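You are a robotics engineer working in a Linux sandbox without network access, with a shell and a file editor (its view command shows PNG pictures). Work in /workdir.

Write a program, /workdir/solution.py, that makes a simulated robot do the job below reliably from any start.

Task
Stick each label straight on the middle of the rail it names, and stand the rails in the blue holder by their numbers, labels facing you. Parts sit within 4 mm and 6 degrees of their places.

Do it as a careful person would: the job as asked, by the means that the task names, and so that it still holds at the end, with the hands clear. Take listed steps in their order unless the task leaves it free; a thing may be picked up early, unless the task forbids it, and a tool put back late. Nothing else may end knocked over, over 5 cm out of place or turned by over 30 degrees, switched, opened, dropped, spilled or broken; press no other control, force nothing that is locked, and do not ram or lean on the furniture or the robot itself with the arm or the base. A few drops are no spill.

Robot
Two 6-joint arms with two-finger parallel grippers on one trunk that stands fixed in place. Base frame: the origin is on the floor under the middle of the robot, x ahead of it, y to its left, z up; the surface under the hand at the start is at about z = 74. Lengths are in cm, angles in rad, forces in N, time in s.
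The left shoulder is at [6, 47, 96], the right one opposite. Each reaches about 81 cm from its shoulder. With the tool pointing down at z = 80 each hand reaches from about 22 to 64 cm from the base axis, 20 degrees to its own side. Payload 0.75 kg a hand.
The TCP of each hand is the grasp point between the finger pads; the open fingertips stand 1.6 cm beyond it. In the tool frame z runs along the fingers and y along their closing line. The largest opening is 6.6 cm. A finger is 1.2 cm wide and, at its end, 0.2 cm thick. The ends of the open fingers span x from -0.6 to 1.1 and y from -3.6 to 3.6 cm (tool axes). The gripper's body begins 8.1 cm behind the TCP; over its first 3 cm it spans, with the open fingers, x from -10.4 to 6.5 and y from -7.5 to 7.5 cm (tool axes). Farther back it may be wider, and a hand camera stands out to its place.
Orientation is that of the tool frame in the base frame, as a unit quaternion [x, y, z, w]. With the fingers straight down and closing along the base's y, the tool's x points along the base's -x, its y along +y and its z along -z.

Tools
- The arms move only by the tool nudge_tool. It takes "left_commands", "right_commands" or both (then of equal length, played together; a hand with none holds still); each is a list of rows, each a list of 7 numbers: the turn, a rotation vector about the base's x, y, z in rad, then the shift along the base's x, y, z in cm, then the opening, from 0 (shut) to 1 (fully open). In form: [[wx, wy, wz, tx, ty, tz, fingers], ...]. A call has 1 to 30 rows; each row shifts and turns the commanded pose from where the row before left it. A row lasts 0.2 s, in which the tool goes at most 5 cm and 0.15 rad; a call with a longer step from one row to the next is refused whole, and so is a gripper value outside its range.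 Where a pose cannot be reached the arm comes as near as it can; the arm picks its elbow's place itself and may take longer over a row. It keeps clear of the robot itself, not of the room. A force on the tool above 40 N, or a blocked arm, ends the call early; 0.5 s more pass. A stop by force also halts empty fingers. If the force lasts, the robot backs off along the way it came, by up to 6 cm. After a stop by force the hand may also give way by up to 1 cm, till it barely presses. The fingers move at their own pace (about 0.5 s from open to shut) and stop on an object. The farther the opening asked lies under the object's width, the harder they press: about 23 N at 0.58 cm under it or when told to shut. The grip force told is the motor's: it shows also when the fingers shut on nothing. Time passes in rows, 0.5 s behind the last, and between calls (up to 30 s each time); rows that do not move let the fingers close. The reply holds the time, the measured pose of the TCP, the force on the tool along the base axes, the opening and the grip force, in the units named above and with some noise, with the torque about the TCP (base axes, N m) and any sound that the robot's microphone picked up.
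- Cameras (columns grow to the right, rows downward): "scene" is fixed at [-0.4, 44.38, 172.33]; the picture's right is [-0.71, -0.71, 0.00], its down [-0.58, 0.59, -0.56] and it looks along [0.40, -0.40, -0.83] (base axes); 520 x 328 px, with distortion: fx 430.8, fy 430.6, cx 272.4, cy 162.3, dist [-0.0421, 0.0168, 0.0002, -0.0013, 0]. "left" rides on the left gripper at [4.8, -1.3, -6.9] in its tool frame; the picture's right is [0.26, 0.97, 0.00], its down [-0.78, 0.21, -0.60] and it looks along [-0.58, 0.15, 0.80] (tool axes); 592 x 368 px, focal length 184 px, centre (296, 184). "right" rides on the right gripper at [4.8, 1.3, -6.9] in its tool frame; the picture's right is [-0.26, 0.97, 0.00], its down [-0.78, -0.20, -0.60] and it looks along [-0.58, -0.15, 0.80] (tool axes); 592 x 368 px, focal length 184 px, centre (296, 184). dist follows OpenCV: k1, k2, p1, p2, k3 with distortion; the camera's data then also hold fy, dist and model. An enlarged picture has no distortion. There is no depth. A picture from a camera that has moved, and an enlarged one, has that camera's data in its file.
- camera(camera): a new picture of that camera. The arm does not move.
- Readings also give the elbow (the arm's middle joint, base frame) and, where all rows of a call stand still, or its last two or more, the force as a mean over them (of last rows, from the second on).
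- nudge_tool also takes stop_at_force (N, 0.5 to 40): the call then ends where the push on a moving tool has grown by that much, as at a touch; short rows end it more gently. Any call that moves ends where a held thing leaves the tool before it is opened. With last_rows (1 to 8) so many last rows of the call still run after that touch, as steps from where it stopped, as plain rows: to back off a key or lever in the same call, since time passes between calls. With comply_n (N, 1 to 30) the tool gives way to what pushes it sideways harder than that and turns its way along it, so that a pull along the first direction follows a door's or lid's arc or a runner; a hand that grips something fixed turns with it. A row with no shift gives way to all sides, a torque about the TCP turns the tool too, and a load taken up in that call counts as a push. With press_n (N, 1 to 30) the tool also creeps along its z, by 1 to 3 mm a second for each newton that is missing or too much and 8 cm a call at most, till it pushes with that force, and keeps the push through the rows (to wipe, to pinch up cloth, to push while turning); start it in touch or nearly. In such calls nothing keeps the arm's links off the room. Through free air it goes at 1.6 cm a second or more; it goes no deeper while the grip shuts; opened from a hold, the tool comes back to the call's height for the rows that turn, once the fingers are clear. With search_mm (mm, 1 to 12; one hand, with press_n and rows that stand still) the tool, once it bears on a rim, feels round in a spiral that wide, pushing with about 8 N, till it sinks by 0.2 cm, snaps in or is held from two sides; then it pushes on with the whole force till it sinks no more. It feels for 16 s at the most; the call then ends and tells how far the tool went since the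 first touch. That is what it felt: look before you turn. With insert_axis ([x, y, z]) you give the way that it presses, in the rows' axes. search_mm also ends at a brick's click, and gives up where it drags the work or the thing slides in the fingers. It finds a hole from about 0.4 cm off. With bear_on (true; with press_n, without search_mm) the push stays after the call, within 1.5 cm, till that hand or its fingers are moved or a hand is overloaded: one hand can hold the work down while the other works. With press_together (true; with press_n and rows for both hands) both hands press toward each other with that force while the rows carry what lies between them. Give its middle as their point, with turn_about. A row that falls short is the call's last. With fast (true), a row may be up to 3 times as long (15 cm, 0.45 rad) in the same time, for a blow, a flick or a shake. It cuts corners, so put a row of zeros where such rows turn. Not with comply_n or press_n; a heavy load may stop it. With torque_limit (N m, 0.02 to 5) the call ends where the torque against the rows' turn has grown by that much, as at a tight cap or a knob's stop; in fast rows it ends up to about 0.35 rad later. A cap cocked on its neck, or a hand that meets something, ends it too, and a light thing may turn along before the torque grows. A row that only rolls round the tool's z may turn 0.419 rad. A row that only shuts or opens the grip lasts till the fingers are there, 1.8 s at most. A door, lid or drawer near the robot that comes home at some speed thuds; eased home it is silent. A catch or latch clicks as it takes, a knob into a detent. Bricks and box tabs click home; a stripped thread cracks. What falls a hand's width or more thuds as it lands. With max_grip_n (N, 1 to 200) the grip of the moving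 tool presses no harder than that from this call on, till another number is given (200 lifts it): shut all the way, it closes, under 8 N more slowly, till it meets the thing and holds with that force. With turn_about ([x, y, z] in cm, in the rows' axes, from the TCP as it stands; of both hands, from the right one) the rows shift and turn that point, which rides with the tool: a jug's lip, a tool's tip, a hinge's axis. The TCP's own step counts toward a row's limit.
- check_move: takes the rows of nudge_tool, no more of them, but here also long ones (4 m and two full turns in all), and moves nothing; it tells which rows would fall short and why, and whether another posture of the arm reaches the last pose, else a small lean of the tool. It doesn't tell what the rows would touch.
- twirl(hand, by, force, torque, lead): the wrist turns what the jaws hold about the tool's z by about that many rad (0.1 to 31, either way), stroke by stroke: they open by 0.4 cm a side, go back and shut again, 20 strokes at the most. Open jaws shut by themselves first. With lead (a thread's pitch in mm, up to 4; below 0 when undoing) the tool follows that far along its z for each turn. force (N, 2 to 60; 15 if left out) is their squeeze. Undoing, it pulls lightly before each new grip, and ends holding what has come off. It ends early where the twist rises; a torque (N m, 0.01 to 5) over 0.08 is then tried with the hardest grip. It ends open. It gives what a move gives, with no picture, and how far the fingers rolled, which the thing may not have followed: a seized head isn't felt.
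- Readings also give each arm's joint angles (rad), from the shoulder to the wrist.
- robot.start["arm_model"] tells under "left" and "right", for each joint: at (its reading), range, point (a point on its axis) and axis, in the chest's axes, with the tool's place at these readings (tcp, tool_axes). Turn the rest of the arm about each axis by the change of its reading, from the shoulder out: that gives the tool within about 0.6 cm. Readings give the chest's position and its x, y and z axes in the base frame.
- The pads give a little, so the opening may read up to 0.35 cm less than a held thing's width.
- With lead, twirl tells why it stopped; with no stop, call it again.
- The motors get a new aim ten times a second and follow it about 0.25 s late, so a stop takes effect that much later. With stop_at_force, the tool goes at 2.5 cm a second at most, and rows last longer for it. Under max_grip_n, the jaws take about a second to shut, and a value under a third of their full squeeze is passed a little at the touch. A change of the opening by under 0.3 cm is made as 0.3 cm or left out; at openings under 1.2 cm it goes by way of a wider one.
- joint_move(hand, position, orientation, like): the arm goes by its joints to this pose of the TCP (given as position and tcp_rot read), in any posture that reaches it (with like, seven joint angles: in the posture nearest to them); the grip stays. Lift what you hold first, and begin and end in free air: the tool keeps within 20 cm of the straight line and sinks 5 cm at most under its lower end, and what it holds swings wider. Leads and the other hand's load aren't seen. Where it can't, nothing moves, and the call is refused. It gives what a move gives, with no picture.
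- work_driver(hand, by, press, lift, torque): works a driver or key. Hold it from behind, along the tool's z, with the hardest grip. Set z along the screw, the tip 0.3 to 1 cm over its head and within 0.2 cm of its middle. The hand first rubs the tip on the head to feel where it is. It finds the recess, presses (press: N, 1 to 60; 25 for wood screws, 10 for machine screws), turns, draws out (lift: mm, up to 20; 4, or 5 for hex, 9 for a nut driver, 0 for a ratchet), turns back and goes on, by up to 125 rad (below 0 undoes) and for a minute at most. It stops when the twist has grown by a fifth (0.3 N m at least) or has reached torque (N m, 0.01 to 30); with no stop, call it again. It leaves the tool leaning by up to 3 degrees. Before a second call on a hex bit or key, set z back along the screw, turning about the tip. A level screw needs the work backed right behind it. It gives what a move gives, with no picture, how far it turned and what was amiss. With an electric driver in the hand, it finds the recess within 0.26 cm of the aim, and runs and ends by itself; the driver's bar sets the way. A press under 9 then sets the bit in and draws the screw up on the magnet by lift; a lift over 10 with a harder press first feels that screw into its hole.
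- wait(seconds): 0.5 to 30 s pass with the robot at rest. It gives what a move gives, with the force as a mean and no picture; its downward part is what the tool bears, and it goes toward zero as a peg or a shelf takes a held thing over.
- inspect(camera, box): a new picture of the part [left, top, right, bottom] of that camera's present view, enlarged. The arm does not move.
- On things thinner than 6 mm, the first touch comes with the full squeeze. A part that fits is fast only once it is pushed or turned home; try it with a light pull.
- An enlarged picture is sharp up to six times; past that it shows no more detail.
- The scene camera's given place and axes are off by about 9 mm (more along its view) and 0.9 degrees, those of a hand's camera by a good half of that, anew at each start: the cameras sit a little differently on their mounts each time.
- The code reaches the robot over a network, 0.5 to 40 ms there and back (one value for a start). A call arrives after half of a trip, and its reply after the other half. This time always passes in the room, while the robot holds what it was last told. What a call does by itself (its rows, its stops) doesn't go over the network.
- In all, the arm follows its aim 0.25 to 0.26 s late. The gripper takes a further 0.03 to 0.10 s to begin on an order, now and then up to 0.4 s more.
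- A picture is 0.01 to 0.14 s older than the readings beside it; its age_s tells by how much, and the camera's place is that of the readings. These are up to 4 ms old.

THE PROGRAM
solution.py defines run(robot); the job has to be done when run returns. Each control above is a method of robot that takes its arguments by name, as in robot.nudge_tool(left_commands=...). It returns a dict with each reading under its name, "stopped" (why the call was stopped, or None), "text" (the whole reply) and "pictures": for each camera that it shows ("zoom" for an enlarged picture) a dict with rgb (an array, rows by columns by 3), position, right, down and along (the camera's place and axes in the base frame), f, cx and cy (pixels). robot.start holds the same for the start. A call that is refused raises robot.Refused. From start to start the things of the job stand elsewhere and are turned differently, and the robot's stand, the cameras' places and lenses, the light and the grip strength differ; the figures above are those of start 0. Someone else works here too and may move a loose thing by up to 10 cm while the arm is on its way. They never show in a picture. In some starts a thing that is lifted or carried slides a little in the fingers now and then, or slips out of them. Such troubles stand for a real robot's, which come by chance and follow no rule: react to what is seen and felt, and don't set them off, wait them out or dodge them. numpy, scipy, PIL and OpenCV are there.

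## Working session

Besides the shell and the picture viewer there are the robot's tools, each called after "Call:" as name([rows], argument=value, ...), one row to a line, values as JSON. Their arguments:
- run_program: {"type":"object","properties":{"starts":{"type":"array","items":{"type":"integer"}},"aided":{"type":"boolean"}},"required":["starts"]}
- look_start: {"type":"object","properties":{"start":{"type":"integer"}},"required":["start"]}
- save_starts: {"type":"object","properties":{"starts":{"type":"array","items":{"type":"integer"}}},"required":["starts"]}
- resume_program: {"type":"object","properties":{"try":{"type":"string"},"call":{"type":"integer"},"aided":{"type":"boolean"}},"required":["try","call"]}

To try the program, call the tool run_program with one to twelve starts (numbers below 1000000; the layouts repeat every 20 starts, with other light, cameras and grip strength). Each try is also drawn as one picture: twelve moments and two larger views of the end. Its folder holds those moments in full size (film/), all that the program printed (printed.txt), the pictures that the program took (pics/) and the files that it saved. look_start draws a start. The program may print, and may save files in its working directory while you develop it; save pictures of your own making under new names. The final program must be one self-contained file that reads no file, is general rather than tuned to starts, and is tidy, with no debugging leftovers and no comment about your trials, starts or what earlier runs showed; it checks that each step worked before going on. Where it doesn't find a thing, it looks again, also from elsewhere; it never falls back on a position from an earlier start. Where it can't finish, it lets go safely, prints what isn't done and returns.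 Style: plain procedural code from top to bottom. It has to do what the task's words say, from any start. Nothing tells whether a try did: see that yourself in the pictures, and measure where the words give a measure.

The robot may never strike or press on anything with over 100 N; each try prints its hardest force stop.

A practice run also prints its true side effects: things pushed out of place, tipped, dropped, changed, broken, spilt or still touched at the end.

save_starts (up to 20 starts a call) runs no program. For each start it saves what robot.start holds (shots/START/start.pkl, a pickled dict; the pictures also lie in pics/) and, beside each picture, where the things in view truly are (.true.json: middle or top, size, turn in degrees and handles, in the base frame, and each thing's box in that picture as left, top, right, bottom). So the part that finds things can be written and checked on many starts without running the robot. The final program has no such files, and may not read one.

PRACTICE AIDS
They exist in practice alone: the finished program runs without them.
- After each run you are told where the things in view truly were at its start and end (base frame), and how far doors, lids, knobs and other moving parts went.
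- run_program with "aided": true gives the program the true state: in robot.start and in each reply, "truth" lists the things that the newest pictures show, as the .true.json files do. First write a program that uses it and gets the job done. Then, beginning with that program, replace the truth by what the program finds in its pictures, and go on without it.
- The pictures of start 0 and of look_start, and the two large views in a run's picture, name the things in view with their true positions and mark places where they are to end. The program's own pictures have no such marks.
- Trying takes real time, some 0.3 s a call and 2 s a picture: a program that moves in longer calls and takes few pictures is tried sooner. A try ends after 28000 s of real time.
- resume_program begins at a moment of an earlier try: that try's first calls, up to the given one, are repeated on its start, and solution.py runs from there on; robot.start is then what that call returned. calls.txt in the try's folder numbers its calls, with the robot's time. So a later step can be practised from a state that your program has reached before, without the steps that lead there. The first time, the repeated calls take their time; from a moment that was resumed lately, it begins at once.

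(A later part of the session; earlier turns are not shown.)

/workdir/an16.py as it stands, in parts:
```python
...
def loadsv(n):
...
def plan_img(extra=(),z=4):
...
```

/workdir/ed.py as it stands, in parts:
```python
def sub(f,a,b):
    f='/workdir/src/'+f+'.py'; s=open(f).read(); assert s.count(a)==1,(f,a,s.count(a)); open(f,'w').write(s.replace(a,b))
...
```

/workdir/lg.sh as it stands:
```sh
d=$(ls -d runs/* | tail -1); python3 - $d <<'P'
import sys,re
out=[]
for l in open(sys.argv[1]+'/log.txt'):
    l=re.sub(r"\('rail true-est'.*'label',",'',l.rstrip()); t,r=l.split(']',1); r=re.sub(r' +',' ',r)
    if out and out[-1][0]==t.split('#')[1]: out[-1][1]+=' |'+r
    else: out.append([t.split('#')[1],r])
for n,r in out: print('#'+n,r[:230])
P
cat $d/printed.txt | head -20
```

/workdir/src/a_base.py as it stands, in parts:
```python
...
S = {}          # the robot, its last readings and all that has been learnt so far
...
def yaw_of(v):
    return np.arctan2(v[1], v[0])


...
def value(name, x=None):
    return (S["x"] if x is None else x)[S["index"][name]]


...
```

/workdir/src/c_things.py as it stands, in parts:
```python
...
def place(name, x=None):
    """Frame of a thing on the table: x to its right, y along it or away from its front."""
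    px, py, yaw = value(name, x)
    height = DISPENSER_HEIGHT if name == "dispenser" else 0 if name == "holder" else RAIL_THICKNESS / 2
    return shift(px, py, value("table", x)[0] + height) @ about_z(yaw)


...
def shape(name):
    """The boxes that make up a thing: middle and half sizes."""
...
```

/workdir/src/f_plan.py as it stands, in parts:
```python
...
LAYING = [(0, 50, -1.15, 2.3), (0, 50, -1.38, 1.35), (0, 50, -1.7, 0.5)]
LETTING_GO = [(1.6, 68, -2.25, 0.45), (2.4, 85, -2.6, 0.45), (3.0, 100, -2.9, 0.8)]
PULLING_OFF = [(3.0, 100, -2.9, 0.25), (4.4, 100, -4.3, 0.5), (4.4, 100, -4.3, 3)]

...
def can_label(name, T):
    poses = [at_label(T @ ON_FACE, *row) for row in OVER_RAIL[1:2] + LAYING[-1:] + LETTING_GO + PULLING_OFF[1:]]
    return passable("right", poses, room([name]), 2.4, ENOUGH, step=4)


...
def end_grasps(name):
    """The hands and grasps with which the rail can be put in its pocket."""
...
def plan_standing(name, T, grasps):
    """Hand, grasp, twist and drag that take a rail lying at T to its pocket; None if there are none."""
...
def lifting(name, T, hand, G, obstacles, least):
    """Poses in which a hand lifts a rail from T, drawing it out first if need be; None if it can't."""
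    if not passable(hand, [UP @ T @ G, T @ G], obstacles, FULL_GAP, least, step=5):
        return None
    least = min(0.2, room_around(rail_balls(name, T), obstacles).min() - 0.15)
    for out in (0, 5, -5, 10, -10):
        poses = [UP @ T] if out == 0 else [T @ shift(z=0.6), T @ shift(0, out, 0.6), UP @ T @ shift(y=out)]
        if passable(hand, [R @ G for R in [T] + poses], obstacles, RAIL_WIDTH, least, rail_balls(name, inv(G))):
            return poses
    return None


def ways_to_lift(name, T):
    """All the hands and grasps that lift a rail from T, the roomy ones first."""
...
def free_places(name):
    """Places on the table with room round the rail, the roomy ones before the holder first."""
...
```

```bash
cd /workdir && sed -i 's#^d=.*tail -1); #d=${1:-$(ls -d runs/* | tail -1)}; #' lg.sh && bash lg.sh runs/035_start41 | cut -c1-220
```

```text
#21  [[0.6, 1.2, 0.2, 1.0], [0.1, 2.6, 1.5, 1.3], [1.9, 2.8, 3.5, 0.4], [2.6, 0.3, 2.5, 1.9]] [[-0.3, -0.7, -0.6, 0.0], [0.2, 0.1, -0.4, -1.6], [-2.6, -1.2, -0.5, -0.0], [-0.7, -0.9, -1.4, -0.3]] {'white': 2, 'grey': 4, 
#22  check grey [-0.01 -0.05 0. ]
#23  check grey [ 0.05 -0.01 -0. ] | shut [ 26.2 -27.17 76.05] [-0.2, 0.7, 2.5] gap 5.42 33.3
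#24  slip [-0. -0.13 -0.04 0. -0. 0. ]
#25  slip [ 0. -0.13 -0.02 0. -0. 0. ]
#26  check grey [ 0.08 0.05 -0. ] | short {70: 0} | pick grey 70
#27  check dispenser [-0.01 -0.06 0. ]
#28  check dispenser [ 0. -0.06 0. ]
#29  match grey [0.92 1.11] [-4.9 0. ] 0.22
#30  check grey [-0.03 -0.2 0. ]
#31  check grey [-0.01 0.05 0. ]
#32  match grey [-0.07 -0.07] [ 0.3 22.6] 0.94 | tip [ 0.05 -1.03 2.29] [0.06, 0.53, 2.6])
#33  match grey [-0.13 -0.08] [-0. 1.9] 0.97 | tip [-0.01 -1.44 1.25] [-0.08, 0.29, 2.1])
#34  match grey [-0.05 0.11] [ 0. -3.7] 0.94 | tip [-0.01 -1.57 0.45] [-0.18, 0.26, 1.7]) | aim [0. 0. 0.]
#35  match grey [-0.13 -0.05] [ 0.9 -3.6] 0.95 | tip [-0.06 -2.15 0.06] [-0.12, 0.07, 1.6])
#36  match grey [-0.15 -0.12] [ 0.6 -1.5] 0.9 | tip [-0.11 -2.48 0.56] [-0.12, 0.07, 1.9])
#37  match grey [-0.12 -0.36] [1.4 5.2] 0.93 | tip [-0.03 -2.88 0.96] [-0.1, -0.02, 2.1])
#38  match grey [-0.13 -0.47] [-0.8 0. ] 0.9 | tip [ 0.21 -4.46 3.27] [-0.1, -0.44, 0.9])
#39  match grey [-0.13 -0.47] [-0.7 0. ] 0.92 | tip [-0.45 -4.03 4.23] [-0.1, -0.44, 0.9]) | LABEL grey [-0.17 -0.47 -0.01] | TRUE label on rail [-0.1 -0.44 0.9 ] -1.0 0 [75.8, 75.9] rail [30.1, -23.4, 74.9] 166.0
#40  check grey [0.01 0.12 0. ]
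#41  check grey [ 0.06 0.07 -0. ] | shut [ 28.63 -28.99 76.31] [0.7, 0.8, -0.5] gap 5.42 33.2
#42  slip [ 0.02 -0.06 0.03 -0.03 -0. 0.01] | end [-18.1 -3. 11.22] [-2.1, -8.5, 0.2]
#43  slip [ 0.02 -0.06 0.01 -0.03 -0. 0.01] | end [-0.07 1.49 0.23] [-4.4, -2.1, 0.6]
#44  slip [ 0.02 -0.06 0.01 -0.03 -0. 0.01] | end [0.05 1.19 0.05] [5.0, 3.1, -3.8]
#45  slip [ 0.02 -0.06 0.01 -0.03 -0. 0.01] | end [-0.07 0.44 0.08] [0.5, 0.8, 2.7]
#46  slip [ 0.03 -0.06 0.13 -0.05 -0. 0.01] | end [ 0.05 -0.7 0.33] [-0.3, 1.4, 2.4]
#47  slip [ 0.02 -0.05 0.22 -0.07 -0. 0.01] | end [ 0.22 -2.36 0.43] [0.3, 0.3, 3.1]
#48  slip [ 0.02 -0.05 0.33 -0.09 0. 0. ] | end [-0.09 -3.98 -0.08] [-4.1, -2.2, 2.8]
#49  standing [-0. -0.16 0.1 -0.01 -0. 0. ] 187 0.98 | carry oak right [ 30. -24.]
#50  check oak [-0.03 0.03 0. ]
#51  check oak [ 0. 0.08 -0. ] | shut [32.55 8.47 76.38] [2.1, 7.6, 4.7] gap 5.42 32.6
#52  slip [ 0. 0.02 -0.09 -0. 0. 0. ]
#53  slip [ 0. -0.04 -0.09 -0. -0. 0. ]
#54  check oak [-0.02 -0.09 0. ] | short {75: 1.1, 80: 0} | pick oak 80
#55  check dispenser [-0.04 -0.02 -0. ]
#56  check dispenser [0.07 0.08 0. ]
#57  match oak [ 0.59 -0.16] [-4.8 0. ] 0.09
#58  check oak [-0. -0.01 0. ]
#59  check oak [ 0.02 0.08 -0. ]
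#60  match oak [-0.19 0.27] [ 1. 16.] 0.98 | tip [ 0.02 -1.08 2.24] [-0.08, 0.7, 2.5])
#61  match oak [0.03 0.09] [ 0.2 17.6] 0.96 | tip [ 0.2 -1.22 2.29] [0.06, 0.53, 2.5])
#62  match oak [0.02 0.27] [-0.6 3.2] 0.97 | tip [ 0.09 -1.4 1.29] [0.06, 0.53, 2.0])
#63  match oak [-0.09 0.12] [ 0.3 18.6] 0.96 | tip [ 0.11 -1.2 2.36] [-0.03, 0.51, 2.6])
#64  match oak [0.07 0.08] [-0.3 -0.2] 0.97 | tip [ 0.23 -1.48 1.31] [0.12, 0.34, 2.0])
#65  match oak [0.06 0.09] [ 0.2 -0.6] 0.97 | tip [ 0.21 -1.59 0.64] [0.02, 0.32, 1.7]) | aim [ 0.15 -0.13 -0.01]
#66  match oak [0.06 0.08] [-0.1 -1. ] 0.96 | tip [ 0.02 -2.51 0.02] [0.0, 0.0, 1.4])
#67  match oak [0.07 0.05] [-0.3 -0.3] 0.93 | tip [ 0.1 -2.81 -0. ] [0.07, 0.12, 1.4])
#68  match oak [0.04 0.01] [-0.3 2.2] 0.95 | tip [ 0.22 -3.08 0.6 ] [0.0, 0.0, 0.9])
#69  match oak [0.04 0.01] [0.2 0. ] 0.94 | tip [ 0.25 -4.62 2.67] [0.1, 0.03, 0.9])
#70  match oak [0.04 0.01] [0.3 0. ] 0.94 | tip [-0.2 -3.42 4.28] [0.1, 0.03, 0.9]) | LABEL oak [0.06 0.01 0. ] | TRUE label on rail [0.1 0.03 0.9 ] 1.0 0 [75.8, 75.9] rail [30.0, -23.7, 74.9] 165.0
#71  check oak [-0.01 0.09 -0. ]
#72  check oak [-0.03 -0.04 0. ] | shut [ 28.47 -30.47 76.39] [-3.4, -1.2, 2.8] gap 5.42 32.9
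#73  slip [ 0.01 -0.06 0.08 -0.03 -0. 0. ] | end [-12.57 -3.34 10.58] [-2.9, -8.2, -0.1]
#74  slip [ 0.01 -0.08 0.09 -0.03 -0. 0. ] | end [0.22 1.56 0.2 ] [-4.7, -3.5, 0.3]
#75  slip [ 0.01 -0.08 0.09 -0.03 -0. 0. ] | end [-0.12 1.11 0.02] [1.4, 0.8, 2.2]
#76  slip [ 0.01 -0.08 0.09 -0.03 -0. 0. ] | end [-0.12 0.47 -0. ] [1.4, 1.2, 1.5]
#77  slip [ 0.01 -0.08 0.1 -0.04 -0. 0. ] | end [-0.13 -0.71 0.07] [0.7, -1.0, 1.9]
#78  slip [ 0.01 -0.09 0.1 -0.03 -0. 0. ] | end [ 0.09 -2.37 -0. ] [1.4, 1.4, 1.9]
#79  slip [ 0.01 -0.08 0.1 -0.03 -0. 0. ] | end [-0.05 -3.97 0.04] [-1.5, -0.8, 1.2]
#80  standing [ 0.04 -0.09 0.14 -0. 0. 0. ] 224 1.0 | carry white left [ 28. -21.]
#81  check white [-6.16 -4.86 0. ] | SETBACK the white is not where it was | reading None [6.61, 6.33] | truth [[38.8, 30.5, 74.9], 79.0, 0] | carry white left [ 28. -21.]
#82  check white [-0.02 0.22 -0. ]
#83  check white [-0.01 -0. 0. ] | shut [42.56 29.77 76.05] [-4.6, 1.9, 2.9] gap 5.42 33.0
#84  slip [ 0.01 -0.13 -0.05 0.01 0. 0. ]
#85  slip [ 0. -0.14 -0.05 0.01 0. 0. ]
#86  check white [-0.02 0.09 0. ] | short {75: 0} | pick white 75
#87  check dispenser [ 0.02 -0.17 -0.01]
#88  check dispenser [-0.04 0.04 0. ]
#89  match white [ 0.96 -1.23] [-12.4 0. ] 0.26
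#90  check white [-0.15 0.09 -0. ]
#91  check white [-0.01 -0.04 -0. ]
#92  match white [0.14 0.47] [-0.2 13.2] 0.97 | tip [ 0.06 -1.06 2.21] [-0.0, 0.9, 2.4])
#93  match white [-0.07 -0.13] [-0. 15.] 0.97 | tip [-0.11 -1.59 2.29] [-0.2, 0.3, 2.4])
#94  match white [-0.06 -0.02] [-0.1 15.9] 0.98 | tip [-0.1 -1.44 2.32] [-0.1, 0.4, 2.5])
#95  match white [-0.03 -0.04] [-0.3 4.8] 0.97 | tip [-0.06 -1.81 1.41] [-0.1, 0.3, 2.0])
#96  match white [1.38 1.13] [-9.1 12.6] 0.54 | tip [-0.1 -1.96 0.72] [-0.1, -0.5, 2.5])
#97  check white [ 0.14 0.28 -0. ]
#98  match white [0.03 0.08] [-0.2 12.9] 0.98 | tip [-0.02 -1.4 2.18] [-0.0, 0.5, 2.4])
#99  match white [0.05 0.03] [-0.2 4.5] 0.98 | tip [ 0.01 -1.67 1.32] [-0.0, 0.3, 2.0])
#100  match white [0.95 1.21] [ -2.2 -14.2] 0.54 | tip [ 0.02 -1.81 0.68] [0.01, -0.5, 2.4])
#101  check white [-0.03 -0.05 -0. ]
#102  match white [-0.06 0.01] [-0.3 14.8] 0.97 | tip [-0.13 -1.41 2.22] [-0.11, 0.4, 2.4])
#103  match white [-0.02 0.02] [-0.5 4.1] 0.97 | tip [-0.08 -1.64 1.28] [-0.1, 0.3, 2.0])
#104  match white [-0.03 -0. ] [-0.9 0.1] 0.98 | tip [-0.03 -1.74 0.73] [-0.11, 0.4, 1.7]) | aim [-0.05 -0.28 0. ]
#105  match white [-0.02 0.02] [-0.9 -1.2] 0.97 | tip [-0.06 -2.64 0.05] [-0.1, -0.0, 1.4])
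#106  match white [-0.01 -0. ] [-0.9 -1.2] 0.96 | tip [ 0.31 -2.96 0.21] [-0.1, -0.0, 0.9])
#107  match white [-0.04 -0. ] [-0.9 0.7] 0.95 | tip [-0.02 -3.32 0.84] [-0.1, -0.0, 0.9])
#108  match white [-0.02 -0.01] [-0.8 0. ] 0.97 | tip [ 0.23 -4.56 2.88] [-0.1, -0.0, 0.9])
#109  match white [-0.04 -0.03] [-0.7 0. ] 0.96 | tip [-0.35 -3.55 4.2 ] [-0.1, -0.0, 0.9]) | LABEL white [-0.08 -0.03 -0.01] | TRUE label on rail [-0.1 0. 0.9] -1.0 0 [75.8, 75.9] rail [27.9, -21.1, 74.9] 180.0
#110  check white [ 0.02 0.11 -0. ]
#112  check white [ 0.11 -0.13 0. ] | shut [ 27.84 -29.67 76.27] [0.7, -1.5, 1.4] gap 5.42 33.0
#113  slip [-0.09 -0.16 0.37 -0.05 0. -0.01] | end [ 1.71 -3. 15.92] [0.6, 5.0, -3.9]
#114  slip [-0.1 -0.17 0.41 -0.05 -0. -0.01] | end [-0.03 1.31 0.2 ] [-3.6, -4.0, -0.4]
#115  slip [-0.11 -0.17 0.41 -0.05 -0.01 -0.01] | end [-0.05 1.07 -0.03] [0.7, 1.8, 0.4]
#116  slip [-0.11 -0.17 0.41 -0.05 -0.01 -0.01] | end [0.02 0.44 0.02] [2.4, 3.2, -5.3]
#117  slip [-0.11 -0.17 0.41 -0.04 -0.01 -0.01] | end [-0.23 -0.4 -0.12] [-0.7, 1.1, 1.8]
#118  slip [-0.11 -0.18 0.36 -0.04 -0.01 -0.01] | end [-0.17 1.15 -0.06] [2.4, 4.3, -3.8]
#119  slip [-0.11 -0.18 0.36 -0.04 -0.01 -0.01] | end [ 0. 0.46 -0.02] [-0.1, 1.5, 1.1]
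#120  slip [-0.11 -0.17 0.34 -0.04 -0.01 -0.01] | end [-0.02 -0.71 -0.12] [0.9, 1.3, 2.3]
#121  slip [-0.11 -0.17 0.3 -0.03 -0. -0.01] | end [ 0.12 -2.44 -0.13] [0.7, 0.5, 2.2]
#122  slip [-0.1 -0.18 0.25 -0.03 -0. -0.01] | end [ 0.15 -4.11 -0.15] [-0.7, 1.2, 2.7]
#123  standing [ 0.17 -0.1 0.13 -0.01 0.01 0. ] 168 0.88 | carry walnut right [ 26. -24.]
#124  check walnut [0.02 0.22 0. ]
#125  check walnut [0.02 0.07 0. ] | shut [35.36 -3.85 76.28] [-1.4, -3.8, 5.6] gap 5.42 33.0
#126  slip [-0.01 -0.05 -0.06 0.01 -0. 0. ]
#127  slip [-0.01 -0.09 -0.09 0.01 -0. 0. ]
#128  check walnut [ 0.04 -0.09 0. ] | short {75: 1.4, 80: 0} | pick walnut 80
#129  check dispenser [-0.01 -0.05 0. ]
#130  check dispenser [ 0. 0.06 -0. ]
#131  match walnut [ 1.25 -1. ] [14.8 0. ] 0.29
#132  check walnut [-0.01 -0.04 -0. ]
#133  check walnut [-0.03 0. -0. ]
#134  match walnut [ 0.13 -0.36] [-0.1 26.6] 0.98 | tip [ 0.02 -1.01 2.28] [-0.0, 0.3, 2.7])
#135  match walnut [ 0.01 -0.01] [-0.4 29. ] 0.97 | tip [-0.13 -0.63 2.38] [-0.1, 0.7, 2.8])
#136  match walnut [0.08 0.26] [-0.4 9.4] 0.99 | tip [-0.04 -0.79 1.41] [-0.0, 0.7, 2.3])
#137  match walnut [-0.03 0.13] [-0.1 27.2] 0.98 | tip [-0.11 -0.55 2.3 ] [-0.1, 0.7, 2.8])
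#138  match walnut [0.12 0.26] [-0.7 9.5] 0.98 | tip [-0.01 -0.78 1.38] [-0.0, 0.6, 2.3])
#139  match walnut [0.19 0.23] [-0.5 -1.9] 0.98 | tip [ 0.03 -1.02 0.5 ] [0.1, 0.5, 1.8]) | aim [-0.1 0.57 -0. ]
#140  match walnut [0.16 0.2 ] [-0. -3.] 0.98 | tip [ 0.04 -1.7 0.24] [0.1, 0.4, 1.8])
#141  match walnut [0.15 0.16] [-0.4 -1.5] 0.96 | tip [ 0.08 -1.81 0.38] [0.09, 0.5, 2.0])
#142  match walnut [-0. 0.06] [-1.4 6.4] 0.96 | tip [-0.11 -2.38 0.85] [-0.01, 0.5, 2.1])
#143  match walnut [-0.01 0.13] [-0.3 0. ] 0.92 | tip [ 0.03 -3.79 2.87] [-0.1, 0.1, 0.9])
#144  match walnut [-0.01 0.1 ] [-0.3 0. ] 0.93 | tip [-0.02 -3.14 4.03] [-0.1, 0.1, 0.9]) | LABEL walnut [-0.03 0.1 -0.01] | TRUE label on rail [-0.1 0.1 0.9] 0.0 0 [75.8, 75.9] rail [26.2, -23.3, 74.9] 179.0
#145  check walnut [ 0.07 0. -0. ]
#146  check walnut [-0.05 0.03 -0. ] | shut [ 26.08 -33. 76.4 ] [-2.0, -0.3, 5.1] gap 5.42 32.9
#147  slip [-0.02 -0.1 0.01 -0.02 -0. -0. ] | end [-1.47 -3.24 16.35] [-1.5, -9.7, -0.1]
#148  slip [-0.03 -0.09 -0. -0.01 -0. -0. ] | end [0.2 1.2 0.31] [-2.9, -6.2, -0.9]
#149  slip [-0.03 -0.1 0.01 -0.02 -0. -0. ] | end [ 0.03 1.14 -0.06] [1.6, 3.1, -3.3]
#150  slip [-0.03 -0.1 0.01 -0.02 -0. -0. ] | end [-0.12 0.44 0.09] [1.8, 5.1, -4.8]
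#151  slip [-0.04 -0.11 0.04 -0.02 -0. -0.01] | end [-0.14 -0.23 0.03] [0.3, 0.5, 2.0]
#152  slip [-0.04 -0.1 -0. -0.02 -0. -0. ] | end [-0.05 1.15 -0.15] [3.2, 7.9, -3.3]
#153  slip [-0.04 -0.1 -0.01 -0.02 -0. -0. ] | end [0.16 0.34 0.02] [-0.6, 0.0, -4.0]
#154  slip [-0.04 -0.11 0.03 -0.02 -0. -0. ] | end [ 0.15 -0.44 -0. ] [1.1, 1.1, 1.5]
#155  slip [-0.06 -0.1 0.01 -0.02 -0. -0.01] | end [ 0.15 -2.58 0.06] [0.3, 1.0, 1.8]
#156  slip [-0.07 -0.1 0. -0.02 -0. -0.01] | end [ 0.12 -3.79 0.04] [0.3, 1.9, 0.5]
#157  standing [ 0.12 -0.08 0.17 -0.01 0. 0. ] 251 0.99
Setback: the white is not where it was
```

```bash
cd /workdir && bash lg.sh runs/035_start40 | cut -c1-220 | grep -E "match"
```

```text
#24  match grey [1.32 0.45] [0.6 0. ] 0.31
#27  match grey [-0.16 0.25] [-0.1 15.9] 0.98 | tip [ 0.04 -1.27 2.29] [-0.15, 0.69, 2.4])
#28  match grey [-0.06 -0. ] [-0.4 17.7] 0.98 | tip [ 0.16 -1.45 2.38] [-0.04, 0.5, 2.5])
#29  match grey [-0.05 -0.04] [-0.3 5.2] 0.98 | tip [ 0.14 -1.83 1.41] [-0.12, 0.29, 2.0])
#30  match grey [-0.08 -0.03] [-0.5 0.4] 0.98 | tip [ 0.16 -1.86 0.8 ] [-0.02, 0.3, 1.7]) | aim [ 0.2 -0.31 0. ]
#31  match grey [-0.08 -0.02] [-0.7 1.3] 0.96 | tip [ 0.11 -2.99 0.08] [-0.1, -0.01, 1.1])
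#32  match grey [-0.08 0.01] [-0.6 0.2] 0.91 | tip [ 0.15 -3.36 0.02] [-0.1, -0.01, 1.0])
#33  match grey [-0.1 -0.04] [-0.2 1.3] 0.91 | tip [ 0.3 -3.53 0.64] [-0.09, -0.11, 0.9])
#34  match grey [-0.08 -0.04] [-0.4 0. ] 0.89 | tip [ 0.77 -4.31 1.48] [0.0, 0.0, 0.9])
#35  match grey [-0.08 -0.04] [-0. 0.] 0.93 | tip [ 0.04 -3.35 3.97] [0.0, 0.0, 0.9]) | LABEL grey [-0.09 -0.04 -0. ] | TRUE label on rail [0. 0. 0.9] 180.0 0 [75.8, 75.9] rail [33.4, -11.2, 74.9] -4.0
#53  match oak [0.07 1.4 ] [-0.2 0. ] 0.13
#56  match oak [0.11 0.29] [-0.2 13.4] 0.97 | tip [-0.05 -1.2 2.21] [0.1, 0.7, 2.5])
#57  match oak [-0.09 0.09] [ 0.3 13. ] 0.97 | tip [-0.23 -1.42 2.22] [-0.1, 0.5, 2.5])
#58  match oak [-0.03 0.05] [-0. -0.3] 0.98 | tip [-0.13 -1.65 1.39] [-0.1, 0.4, 2.0])
#59  match oak [-0.01 0.01] [-0.7 0.1] 0.98 | tip [-0.1 -1.88 0.78] [-0.1, 0.3, 1.8]) | aim [-0.15 -0.29 0. ]
#60  match oak [-0.01 -0. ] [-0.8 0.3] 0.96 | tip [-0.24 -2.7 0.05] [-0.1, -0.0, 1.3])
#61  match oak [-0.06 -0.01] [-0.3 0.2] 0.93 | tip [-0.37 -3.02 -0.01] [-0.1, -0.1, 1.0])
#62  match oak [-0.07 -0.03] [-0.4 3.8] 0.94 | tip [-0.37 -3.27 0.62] [-0.1, -0.0, 0.9])
#63  match oak [-0.05 -0. ] [-0.1 0. ] 0.91 | tip [ 0.44 -4.44 1.63] [-0.1, -0.0, 0.9])
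#64  match oak [-0.06 -0.02] [-0.2 0. ] 0.92 | tip [ 0.14 -3.1 3.88] [-0.1, -0.0, 0.9]) | LABEL oak [-0.07 -0.02 -0. ] | TRUE label on rail [0.1 0. 0.9] -180.0 0 [75.8, 75.9] rail [30.6, -11.9, 74.9] 0.0
#82  match white [-0.61 -1.17] [4.5 0. ] 0.02
#85  match white [0.07 0.03] [-0.6 18.6] 0.94 | tip [ 0.01 -1.16 2.23] [0.0, 0.5, 2.5])
#86  match white [0.01 0.12] [-0.6 4.9] 0.97 | tip [-0.04 -1.33 1.27] [0.0, 0.4, 2.0])
#87  match white [-0. 0.13] [-0.7 -0.1] 0.97 | tip [-0.04 -1.45 0.59] [-0.1, 0.4, 1.7]) | aim [0. 0. 0.]
#88  match white [0.01 0.15] [-0.8 -0.6] 0.97 | tip [ 0.01 -2.3 0.07] [0.0, 0.1, 1.5])
#89  match white [-0.01 0.1 ] [-0.9 -0.2] 0.96 | tip [ 0.12 -2.38 0.38] [0.0, 0.2, 1.7])
#90  match white [-0.04 0.08] [-1.3 4. ] 0.94 | tip [ 0.06 -2.95 0.74] [0.0, 0.1, 0.9])
#91  match white [-0.01 0.1 ] [-0.6 0. ] 0.95 | tip [ 0.03 -4.47 2.95] [0.0, 0.1, 0.9])
#92  match white [-0.01 0.08] [-0.7 0. ] 0.95 | tip [-0.13 -3.34 4.12] [0.0, 0.1, 0.9]) | LABEL white [-0.04 0.08 -0.01] | TRUE label on rail [-0. -0.1 0.9] -181.0 0 [75.8, 75.9] rail [30.5, -11.6, 74.9] 1.0
#116  match walnut [ 1.4 -0.11] [15.4 0. ] 0.35
#119  match walnut [-0.03 0.37] [-0.1 15.7] 0.99 | tip [-0.03 -1.11 2.34] [-0.09, 0.8, 2.4])
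#120  match walnut [-0.02 -0.01] [ 0.3 14.8] 0.99 | tip [ 0.03 -1.51 2.27] [-0.1, 0.4, 2.4])
#121  match walnut [-0.07 0.02] [-0.3 0.4] 0.99 | tip [-0.04 -1.67 1.32] [-0.1, 0.3, 1.9])
#122  match walnut [-0.09 -0.04] [-0. 0.5] 0.99 | tip [-0.04 -1.83 0.79] [-0.2, 0.2, 1.7]) | aim [-0. -0.28 0. ]
#123  match walnut [-0.07 0.01] [ 0.1 -0.3] 0.98 | tip [-0.23 -2.83 0.05] [-0.1, 0.0, 1.2])
#124  match walnut [-0.07 -0.01] [-0.2 0. ] 0.94 | tip [-0.21 -3.17 -0.05] [-0.1, -0.1, 0.9])
#125  match walnut [-0.09 -0.08] [-0.9 3.2] 0.92 | tip [-0.17 -3.31 0.62] [-0.1, 0.0, 0.9])
#126  match walnut [-0.12 -0. ] [-0.3 0. ] 0.89 | tip [ 0.34 -4.67 2.24] [-0.1, 0.0, 0.9])
#127  match walnut [-0.17 -0.03] [0.5 0. ] 0.94 | tip [-0.07 -3.27 4.09] [-0.1, -0.1, 0.9]) | LABEL walnut [-0.14 -0.03 0.01] | TRUE label on rail [0.1 0.1 0.9] -180.0 0 [75.8, 75.9] rail [30.4, -11.7, 74.9] 0.0
```

```bash
cd /workdir && cat an18.py an16.py off.py ed.py && nproc
```

```text
from an16 import *
from multiprocessing import Pool
import off; off.shortfall=lambda *a:0; off.say=lambda *a:0
def sim(n,perturb=0):
    loadsv(20+n%20); log=[]; extra=[]; t0=time.time(); im0=None
    rng=np.random.default_rng(n)
    if n>=20:
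        for name in RAIL_LENGTH:
            v=value(name).copy()
            for _ in range(100):
                a=rng.uniform(0,6.3); r=rng.uniform(3,10); value(name)[:]=v+[r*np.cos(a),r*np.sin(a),rng.uniform(-.5,.5)]
                b=rail_balls(name,place(name))
                if room_around(b,room([name])).min()>.7 and on_map('to rim',b).min()>1: break
            else: value(name)[:]=v
    x0=S['x'].copy(); todo=list(RAIL_LENGTH); fails=0
    log.append(str([plan_pick(k) for k in S['on liner']]))
    while todo and fails<len(todo):
        name=todo[0]; gs=end_grasps(name); s=name[:3]+':'
        both=lambda T: can_label(name,T) and plan_standing(name,T,gs)
        lab=lambda T: can_label(name,T); st=lambda T: plan_standing(name,T,gs); labelled=name in S['on rail']
        for k in range(6):
            if labelled:
                if p:=st(place(name)): s+='*'+p[0][0]+str(p[3]); S['where'][name]='holder'; todo.pop(0); fails=0; break
                p=plan_carry(name,st,None)
            else:
                Ts=directions(name,place(name))
                T=next((T for T in Ts if both(T)),None); p=None
                if T is None and not (p:=plan_carry(name,both,800)): T=next((T for T in Ts if lab(T)),None)
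                if T is not None: set_place(name,T); labelled=True; S['on rail'][name]=ON_FACE; s+='#'; continue
                p=p or plan_carry(name,lab)
            if not p: s+='NONE'; todo.append(todo.pop(0)); fails+=1; break
            s+=p[0][0].upper()+('d' if len(p[2])>1 else ''); set_place(name,p[3]); extra.append((name,p[3]))
        log.append(s)
    S['x'][:len(x0)]=x0; S['where']={k:'table' for k in S['where']}
    im=plan_img(extra); cv2.putText(im,str(n),(5,20),0,.7,(0,255,255),2)
    return f"{n} {' '.join(log)} {'FAILED' if todo else ''} {time.time()-t0:.0f}s",im
if __name__=='__main__':
    cv2.setNumThreads(0)
    with Pool() as p: R=p.map(sim,range(int(sys.argv[1]),int(sys.argv[2])),1)
    for s,_ in R: print(s)
    montage([r[1] for r in R],4,.75)
from off import *
def loadsv(n):
    S.clear(); S.update(pickle.load(open(f'v/sv{n}.pkl','rb')))
    green=cv2.morphologyEx(np.uint8(S['green']>0),cv2.MORPH_OPEN,np.ones((5,5)))
    _, parts, sizes, _ = cv2.connectedComponentsWithStats(green)
    top = np.zeros_like(green)
    cv2.fillConvexPoly(top, cv2.convexHull(cv2.findNonZero(np.uint8(parts == 1 + sizes[1:, 4].argmax()))), 1)
    clutter = top * (1 - green) * (S['other']>0)
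    clutter = cv2.morphologyEx(np.uint8(clutter), cv2.MORPH_OPEN, np.ones((9, 9)))
    S["to rim"], S["to clutter"] = (cv2.distanceTransform(m, cv2.DIST_L2, 5) * CELL for m in (top, 1 - clutter))
    S['number']={'walnut':1,'white':2,'oak':3,'grey':4}; S['on liner']={n:label_slot(k) for n,k in {'white':0,'grey':1,'walnut':2,'oak':3}.items()}; S['label in hand']=None
def plan_img(extra=(),z=4):
    im=np.zeros((GRID.shape[0],GRID.shape[1],3),np.uint8); im[S['to rim']>0]=(60,120,60); im[S['to clutter']==0]=(200,0,200)
    im=cv2.resize(im,None,fx=2,fy=2,interpolation=cv2.INTER_NEAREST)
    px=lambda P:np.int32((np.atleast_2d(P)[:,:2]-GRID[0,0])*4)
    col=dict(grey=(130,130,130),oak=(0,160,255),white=(255,255,255),walnut=(30,50,110),holder=(255,60,0),dispenser=(200,255,255))
    cv2.line(im,tuple(px([18,-60])[0]),tuple(px([18,60])[0]),(0,0,0),1)
    for h in HANDS: cv2.circle(im,tuple(px(SHOULDER[h])[0]),8,(0,0,255),-1)
    for n in S['where']:
        for B,half in shape(n): cv2.fillConvexPoly(im,cv2.convexHull(px(apply(pose(n)@B,corners(half)))),col[n])
    for n,T in extra:
        cv2.polylines(im,[cv2.convexHull(px(apply(T,corners(shape(n)[0][1]))))],True,col[n],1); cv2.circle(im,tuple(px(apply(T,(0,RAIL_LENGTH[n]/2-2,0)))[0]),3,col[n],-1)
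    return np.ascontiguousarray(im[100:,:300].transpose(1,0,2)[::-1,::-1])
if __name__=='__main__':
    ims=[]
    for n in range(20,40):
        loadsv(n); im=plan_img(); cv2.putText(im,str(n-20),(5,20),0,.7,(0,255,255),2); ims.append(im)
        out=[]
        for k in range(4):
            s=''
            for p in (50,55,60,65,70,75):
                f=lambda y,z,g: place('dispenser')@label_slot(k)@shift(0,y,z)@pointing(np.pi/2,rad(p),np.pi/2)@shift(*-(TIP-[0,g/2,0]))
                c=min(passage('right',[f(-4.5,4,2.6),f(-3.8,-.5,2.6),f(-2.75,-.5,2.6)],room(),2.6),passage('right',[f(-2.65,.3,0),f(-.5,3.5,0),f(0,9,0)],room(),0))
                s+='#' if c>.6 else '+' if c>0 else '-' if c>-9 else '.'
            out.append(s)
        print(n-20,place('dispenser')[:2,3].round(0),np.degrees(value('dispenser')[2]).round(0),*out)
    montage(ims,4,.75)
import glob,sys,pickle,time
exec(''.join(open(f).read() for f in sorted(glob.glob('/workdir/src/[a-z]_*.py'))+['/workdir/src/dev.py']))
def load(run):
    S.clear(); S.update(pickle.load(open(f'/workdir/runs/{run}/state.pkl','rb')))
    V=pickle.load(open(f'/workdir/runs/{run}/views.pkl','rb'))
    for k,v in V.items(): v['light']=cv2.GaussianBlur(v['rgb'].astype(np.float32),(0,0),.7)+12; v['name']=k
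    return V
def montage(ims,cols,scale=1,out='v/m1.png'):
    ims=[cv2.resize(i,None,fx=scale,fy=scale,interpolation=cv2.INTER_AREA) for i in ims]; h=max(i.shape[0] for i in ims); w=max(i.shape[1] for i in ims)
    M=np.zeros((h*((len(ims)+cols-1)//cols),w*cols,3),np.uint8)
    for k,i in enumerate(ims): M[k//cols*h:k//cols*h+i.shape[0],k%cols*w:k%cols*w+i.shape[1]]=i
    cv2.imwrite(out,M)
PAL=np.array([(60,160,60),(30,50,110),(255,255,255),(0,160,255),(130,130,130),(255,60,0),(200,0,200),(0,0,0)],np.uint8)
def sub(f,a,b):
    f='/workdir/src/'+f+'.py'; s=open(f).read(); assert s.count(a)==1,(f,a,s.count(a)); open(f,'w').write(s.replace(a,b))
def cut(f,a,b,new):
    f='/workdir/src/'+f+'.py'; s=open(f).read(); i=s.index(a); j=s.index(b,i) if b else len(s); open(f,'w').write(s[:i]+new+s[j:])
2
```

```bash
cd /workdir && OMP_NUM_THREADS=1 timeout 500 python3 an18.py 4 5
```

```text
4 [70, 70, 75, 70] gre:NONE oak:LR#R*r1 whi:NONE wal:Ld#*l0.5 gre:NONE whi:LR#R*l0.5 gre:NONE FAILED 57s
```

```bash
cd /workdir && python3 -c "
from an16 import *
loadsv(24); im=plan_img(); cv2.imwrite('v/m1.png',cv2.resize(im,None,fx=2,fy=2,interpolation=cv2.INTER_NEAREST))
for n in S['where']: print(n,place(n)[:3,3].round(1),np.degrees(value(n)[2]).round(0))
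"
```

```text
dispenser [ 30.6 -47.1  81.8] -96.0
holder [ 41.3 -12.8  74.2] -90.0
grey [ 25.2 -14.   75.1] -102.0
oak [30.7 18.9 75.1] -84.0
white [33.6 30.  75.1] -111.0
walnut [29.6  9.1 75.1] -97.0
```

View /workdir/v/m1.png

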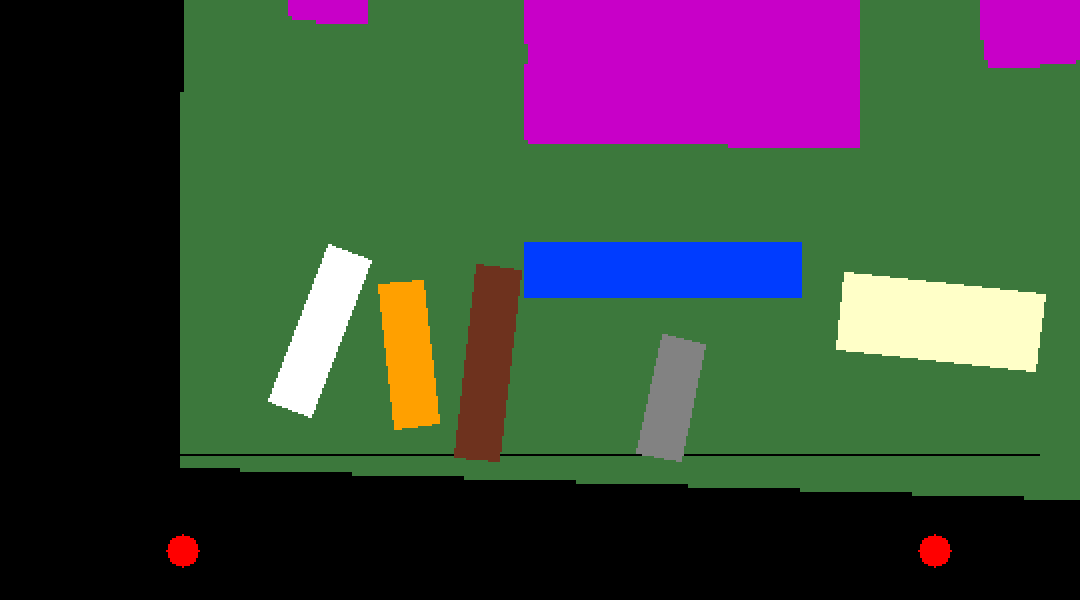

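```bash
cd /workdir && cat > an27.py <<'E'
from an16 import *
import off; off.shortfall=lambda *a:0; off.say=lambda *a:0
loadsv(24); name='grey'
w=ways_to_lift(name,place(name)); print('ways',len(w),[(h,len(p)) for h,G,p in w][:10])
gs=end_grasps(name); print('end grasps',[(h,np.degrees(np.arccos(-G[2,2])).round()) for h,G in gs])
pl=free_places(name); print(len(pl))
lab=[T for T in pl if can_label(name,T)]; print('lab',len(lab),[(T[0,3],T[1,3],round(np.degrees(yaw_of(T[:2,0])))) for T in lab[:60]])
print([ (T[0,3],T[1,3],round(np.degrees(yaw_of(T[:2,0])))) for T in lab[:200] if plan_standing(name,T,gs)])
E
OMP_NUM_THREADS=1 python3 an27.py
```

```text
ways 0 []
end grasps [('right', np.float64(25.0)), ('right', np.float64(35.0)), ('right', np.float64(15.0)), ('right', np.float64(5.0))]
2452
lab 249 [(np.float64(26.0), np.float64(-12.0), 0), (np.float64(26.0), np.float64(-12.0), 15), (np.float64(26.0), np.float64(-12.0), 165), (np.float64(28.0), np.float64(-12.0), 0), (np.float64(28.0), np.float64(-12.0), 180), (np.float64(28.0), np.float64(-12.0), 15), (np.float64(28.0), np.float64(-12.0), 30), (np.float64(28.0), np.float64(-12.0), 150), (np.float64(28.0), np.float64(-12.0), 165), (np.float64(26.0), np.float64(-15.0), 0), (np.float64(28.0), np.float64(-15.0), 0), (np.float64(28.0), np.float64(-15.0), 180), (np.float64(28.0), np.float64(-15.0), 15), (np.float64(28.0), np.float64(-15.0), 30), (np.float64(28.0), np.float64(-15.0), 150), (np.float64(28.0), np.float64(-15.0), 165), (np.float64(26.0), np.float64(-15.0), 15), (np.float64(26.0), np.float64(-15.0), 165), (np.float64(30.0), np.float64(-12.0), 0), (np.float64(30.0), np.float64(-12.0), 180), (np.float64(26.0), np.float64(-9.0), 0), (np.float64(28.0), np.float64(-9.0), 0), (np.float64(28.0), np.float64(-9.0), 180),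 (np.float64(28.0), np.float64(-9.0), 15), (np.float64(28.0), np.float64(-9.0), 30), (np.float64(28.0), np.float64(-9.0), 165), (np.float64(30.0), np.float64(-15.0), 0), (np.float64(30.0), np.float64(-15.0), 180), (np.float64(26.0), np.float64(-9.0), 15), (np.float64(26.0), np.float64(-9.0), 165), (np.float64(30.0), np.float64(-12.0), 15), (np.float64(30.0), np.float64(-12.0), 165), (np.float64(26.0), np.float64(-18.0), 0), (np.float64(30.0), np.float64(-9.0), 0), (np.float64(30.0), np.float64(-9.0), 180), (np.float64(28.0), np.float64(-18.0), 0), (np.float64(28.0), np.float64(-18.0), 180), (np.float64(28.0), np.float64(-18.0), 15), (np.float64(28.0), np.float64(-18.0), 30), (np.float64(28.0), np.float64(-18.0), 150), (np.float64(28.0), np.float64(-18.0), 165), (np.float64(30.0), np.float64(-15.0), 15), (np.float64(30.0), np.float64(-15.0), 165), (np.float64(26.0), np.float64(-18.0), 15), (np.float64(26.0), np.float64(-18.0), 165), (np.float64(30.0), np.float64(-18.0), 0), (np.float64(30.0), np.float64(-18.0), 180), (np.float64(30.0), np.float64(-9.0), 15), (np.float64(26.0), np.float64(-6.0), 0), (np.float64(28.0), np.float64(-6.0), 0), (np.float64(28.0), np.float64(-6.0), 15), (np.float64(28.0), np.float64(-6.0), 30), (np.float64(30.0), np.float64(-18.0), 15), (np.float64(30.0), np.float64(-18.0), 165), (np.float64(30.0), np.float64(-6.0), 0), (np.float64(26.0), np.float64(-6.0), 15), (np.float64(26.0), np.float64(-21.0), 0), (np.float64(28.0), np.float64(-21.0), 180), (np.float64(28.0), np.float64(-21.0), 150), (np.float64(28.0), np.float64(-21.0), 165)]
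[(np.float64(28.0), np.float64(-12.0), 180), (np.float64(28.0), np.float64(-15.0), 180), (np.float64(30.0), np.float64(-12.0), 180), (np.float64(28.0), np.float64(-9.0), 180), (np.float64(30.0), np.float64(-15.0), 180), (np.float64(30.0), np.float64(-12.0), 165), (np.float64(30.0), np.float64(-9.0), 180), (np.float64(28.0), np.float64(-18.0), 180), (np.float64(30.0), np.float64(-15.0), 165), (np.float64(30.0), np.float64(-18.0), 180), (np.float64(30.0), np.float64(-18.0), 165), (np.float64(28.0), np.float64(-21.0), 150), (np.float64(32.0), np.float64(-12.0), 180), (np.float64(32.0), np.float64(-15.0), 180), (np.float64(30.0), np.float64(-21.0), 165), (np.float64(32.0), np.float64(-18.0), 180), (np.float64(28.0), np.float64(-24.0), 150), (np.float64(32.0), np.float64(-21.0), 180), (np.float64(30.0), np.float64(-15.0), 150), (np.float64(30.0), np.float64(-24.0), 165), (np.float64(30.0), np.float64(-18.0), 150), (np.float64(30.0), np.float64(-21.0), 150), (np.float64(32.0), np.float64(-12.0), 165), (np.float64(32.0), np.float64(-15.0), 165), (np.float64(32.0), np.float64(-18.0), 165), (np.float64(30.0), np.float64(-24.0), 150), (np.float64(32.0), np.float64(-21.0), 165)]
```

```bash
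cd /workdir && python3 - <<'E'
from ed import *
sub('f_plan','for out in (0, 5, -5, 10, -10):','for out in (0, 2.5, -2.5, 5, -5, 10, -10):')
sub('f_plan','LETTING_GO = [(1.6, 68, -2.25, 0.45), (2.4, 85, -2.6, 0.45), (3.0, 100, -2.9, 0.8)]\nPULLING_OFF = [(3.0, 100, -2.9, 0.25), (4.4, 100, -4.3, 0.5), (4.4, 100, -4.3, 3)]',
 'LETTING_GO = [(1.6, 68, -2.35, 0.3), (2.4, 85, -2.75, 0.15), (3.0, 100, -3.0, 0.5)]\nPULLING_OFF = [(3.0, 100, -3.0, 0.25), (4.4, 100, -4.4, 0.5), (4.4, 100, -4.4, 3)]')
E
OMP_NUM_THREADS=1 python3 an27.py | head -2; OMP_NUM_THREADS=1 timeout 570 python3 an18.py 0 20
```

```text
ways 25 [('right', 3), ('right', 3), ('right', 3), ('right', 3), ('right', 3), ('right', 3), ('right', 3), ('right', 3), ('right', 3), ('right', 3)]
end grasps [('right', np.float64(25.0)), ('right', np.float64(35.0)), ('right', np.float64(15.0)), ('right', np.float64(5.0))]
0 [55, 75, 75, 70] gre:#*r0.5 oak:L#*r0.5 whi:L#*r0.5 wal:L#*r0.5  5s
1 [75, 70, 75, 75] gre:R#*r0 oak:R#*r0 whi:L#*r0.5 wal:R#*r0.5  8s
2 [70, 65, 65, 65] gre:R#*r0 oak:R#*r0 whi:LR#*r0 wal:R#*r0  11s
3 [70, 70, 65, 65] gre:R#*r0 oak:R#*r0 whi:L#*r0 wal:R#*r0  8s
4 [70, 70, 75, 70] gre:Rd#*r0 oak:L#*r0.5 whi:L#*r0.5 wal:Ld#*r0.5  7s
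5 [70, 70, 70, 65] gre:R#*r0 oak:Ld#*r0.5 whi:L#*r0.5 wal:Ld#*r0.5  7s
6 [70, 70, 65, 65] gre:R#*r0 oak:L#*r0 whi:L#*r0.5 wal:R#*r0.5  8s
7 [65, 65, 65, 65] gre:R#*r0 oak:R#*r0 whi:L#*r0 wal:R#*r0  9s
8 [75, 75, 70, 65] gre:#*r0 oak:L#*r0 whi:L#*r0.5 wal:L#*r0.5  5s
9 [65, 70, 70, 65] gre:R#*r0 oak:R#*r0 whi:L#*r0.5 wal:R#*r0.5  9s
10 [70, 70, 70, 70] gre:R#*r0 oak:Ld#*r0 whi:L#*r0.5 wal:L#*r0.5  7s
11 [70, 65, 65, 65] gre:R#*r0 oak:R#*r0 whi:L#R*r0.5 wal:R#*r0.5  14s
12 [65, 65, 70, 70] gre:R#*r0 oak:L#*r0 whi:L#*r0.5 wal:L#*r0.5  6s
13 [65, 65, 65, 65] gre:R#*r0 oak:L#*r0 whi:L#*r0 wal:R#*r0.5  7s
14 [70, 70, 65, 65] gre:R#*r0 oak:L#*r0 whi:L#*r0 wal:L#*r0  6s
15 [65, 65, 65, 65] gre:R#*r0.5 oak:L#*r0 whi:L#*r0 wal:L#*r0  6s
16 [70, 75, 70, 65] gre:R#*r1 oak:L#*r0 whi:L#*r0.5 wal:L#*r0.5  6s
17 [65, 65, 65, 65] gre:#*r0 oak:R#*r0 whi:L#*r0 wal:R#*r0  7s
18 [65, 70, 70, 65] gre:R#*r0 oak:R#*r0 whi:LR#*r0 wal:R#*r0  11s
19 [65, 65, 65, 65] gre:R#*r0 oak:R#*r0 whi:L#*r0 wal:R#*r0  9s
```

```bash
cd /workdir && OMP_NUM_THREADS=1 timeout 575 python3 an18.py 20 60 | cut -c1-120
```

```text
20 [55, 75, 75, 70] gre:R#*r0 oak:L#*r0.5 whi:L#*r0.5 wal:L#*r0.5  8s
21 [75, 70, 75, 75] gre:Rd#*r0 oak:R#*r0 whi:L#*r0.5 wal:R#*r0.5  8s
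22 [70, 65, 65, 65] gre:Rd#*r0 oak:L#*r0 whi:LR#*r0 wal:R#*r0  12s
23 [70, 70, 65, 65] gre:R#*r0 oak:L#R*r0.5 whi:LR#*r0.5 wal:R#*r0  18s
24 [70, 70, 75, 70] gre:Rd#*r0 oak:L#*r0.5 whi:L#*r0.5 wal:L#*r0.5  8s
25 [70, 70, 70, 65] gre:R#*r0 oak:L#*r0.5 whi:L#*r0.5 wal:L#*r0.5  7s
26 [70, 70, 65, 65] gre:Rd#*r0 oak:L#*r0 whi:L#*r0.5 wal:R#*r0.5  7s
27 [65, 65, 65, 65] gre:#*r0 oak:R#*r0 whi:L#*r0 wal:R#*r0  7s
28 [75, 75, 70, 65] gre:R#*r0 oak:L#*r0 whi:L#*r0.5 wal:R#*r0.5  6s
29 [65, 70, 70, 65] gre:R#*r0 oak:Rd#*r0 whi:LR#*r0 wal:R#*r0.5  12s
30 [70, 70, 70, 70] gre:R#*r0 oak:L#*r0 whi:L#*r0.5 wal:Ld#*r0.5  7s
31 [70, 65, 65, 65] gre:R#*r0 oak:L#*r0 whi:L#*r0.5 wal:R#*r0.5  8s
32 [65, 65, 70, 70] gre:R#*r0 oak:L#*r0 whi:L#*r0.5 wal:Ld#*r0.5  6s
33 [65, 65, 65, 65] gre:R#*r0 oak:L#*r0 whi:L#*r0.5 wal:R#*r0.5  9s
34 [70, 70, 65, 65] gre:R#*r0 oak:L#*r0 whi:L#*r0 wal:L#*r0  6s
35 [65, 65, 65, 65] gre:#*r0 oak:L#*r0 whi:L#*r0 wal:L#*r0  5s
36 [70, 75, 70, 65] gre:R#*r1 oak:R#*r0 whi:L#*r0.5 wal:L#*r0.5  6s
37 [65, 65, 65, 65] gre:#*r0 oak:L#*r0 whi:L#*r0 wal:R#*r0  7s
38 [65, 70, 70, 65] gre:R#*r0 oak:LR#*r0 whi:L#*r0 wal:R#*r0  12s
39 [65, 65, 65, 65] gre:R#*r0 oak:R#*r0 whi:L#*r0 wal:R#*r0  9s
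40 [55, 75, 75, 70] gre:R#*r0 oak:L#*r0.5 whi:L#*r0.5 wal:L#*r0.5  8s
41 [75, 70, 75, 75] gre:NONE oak:NONE whi:LR#*r0 wal:R#*r0.5 gre:NONE oak:Rd#*r0.5 gre:NONE FAILED 19s
42 [70, 65, 65, 65] gre:R#*r0 oak:R#*r0 whi:L#*r0 wal:R#*r0  7s
43 [70, 70, 65, 65] gre:R#*r0 oak:L#*r0.5 whi:L#*r0 wal:R#*r0  7s
44 [70, 70, 75, 70] gre:R#*r0 oak:Ld#*r0.5 whi:L#*r0.5 wal:L#*r0.5  7s
45 [70, 70, 70, 65] gre:R#*r0 oak:L#*r0.5 whi:L#*r0.5 wal:L#*r0.5  7s
46 [70, 70, 65, 65] gre:Rd#*r0 oak:L#*r0 whi:L#*r0.5 wal:R#*r0.5  7s
47 [65, 65, 65, 65] gre:R#*r0 oak:R#*r0 whi:LR#*r0 wal:R#*r0  10s
48 [75, 75, 70, 65] gre:NONE oak:L#*r0 whi:L#*r0.5 wal:L#*r0.5 gre:NONE FAILED 9s
49 [65, 70, 70, 65] gre:Rd#*r0 oak:Rd#*r0 whi:L#*r0.5 wal:R#*r0.5  8s
50 [70, 70, 70, 70] gre:R#*r0 oak:L#*r0 whi:L#*r0.5 wal:L#*r0.5  7s
51 [70, 65, 65, 65] gre:R#*r0 oak:R#*r0 whi:L#R*r0.5 wal:R#*r0.5  14s
52 [65, 65, 70, 70] gre:NONE oak:L#*r0 whi:L#*r0 wal:R#*r0.5 gre:NONE FAILED 9s
53 [65, 65, 65, 65] gre:R#*r0 oak:L#*r0 whi:LL#*r0 wal:R#*r0.5  12s
54 [70, 70, 65, 65] gre:R#*r0 oak:L#*r0 whi:L#*r0 wal:L#*r0  6s
55 [65, 65, 65, 65] gre:R#*r0.5 oak:L#*r0 whi:L#*r0 wal:L#*r0  6s
56 [70, 75, 70, 65] gre:R#*r1 oak:R#*r0 whi:L#*r0.5 wal:L#*r0.5  6s
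57 [65, 65, 65, 65] gre:R#*r0 oak:L#*r0 whi:L#*r0 wal:R#*r0  6s
58 [65, 70, 70, 65] gre:R#*r0 oak:R#*r0 whi:L#*r0.5 wal:R#*r0  8s
59 [65, 65, 65, 65] gre:R#*r0 oak:L#*r0 whi:L#*r0 wal:L#*r0  14s
```

```bash
cd /workdir && python3 -c "
import cv2
M=cv2.imread('v/m1.png'); h=M.shape[0]//10; w=M.shape[1]//4
import numpy as np
cv2.imwrite('v/m2.png',np.hstack([M[(k-20)//4*h:(k-20)//4*h+h,(k%4)*w:(k%4)*w+w] for k in (41,48,52)]))"
```

```text
(no output)
```

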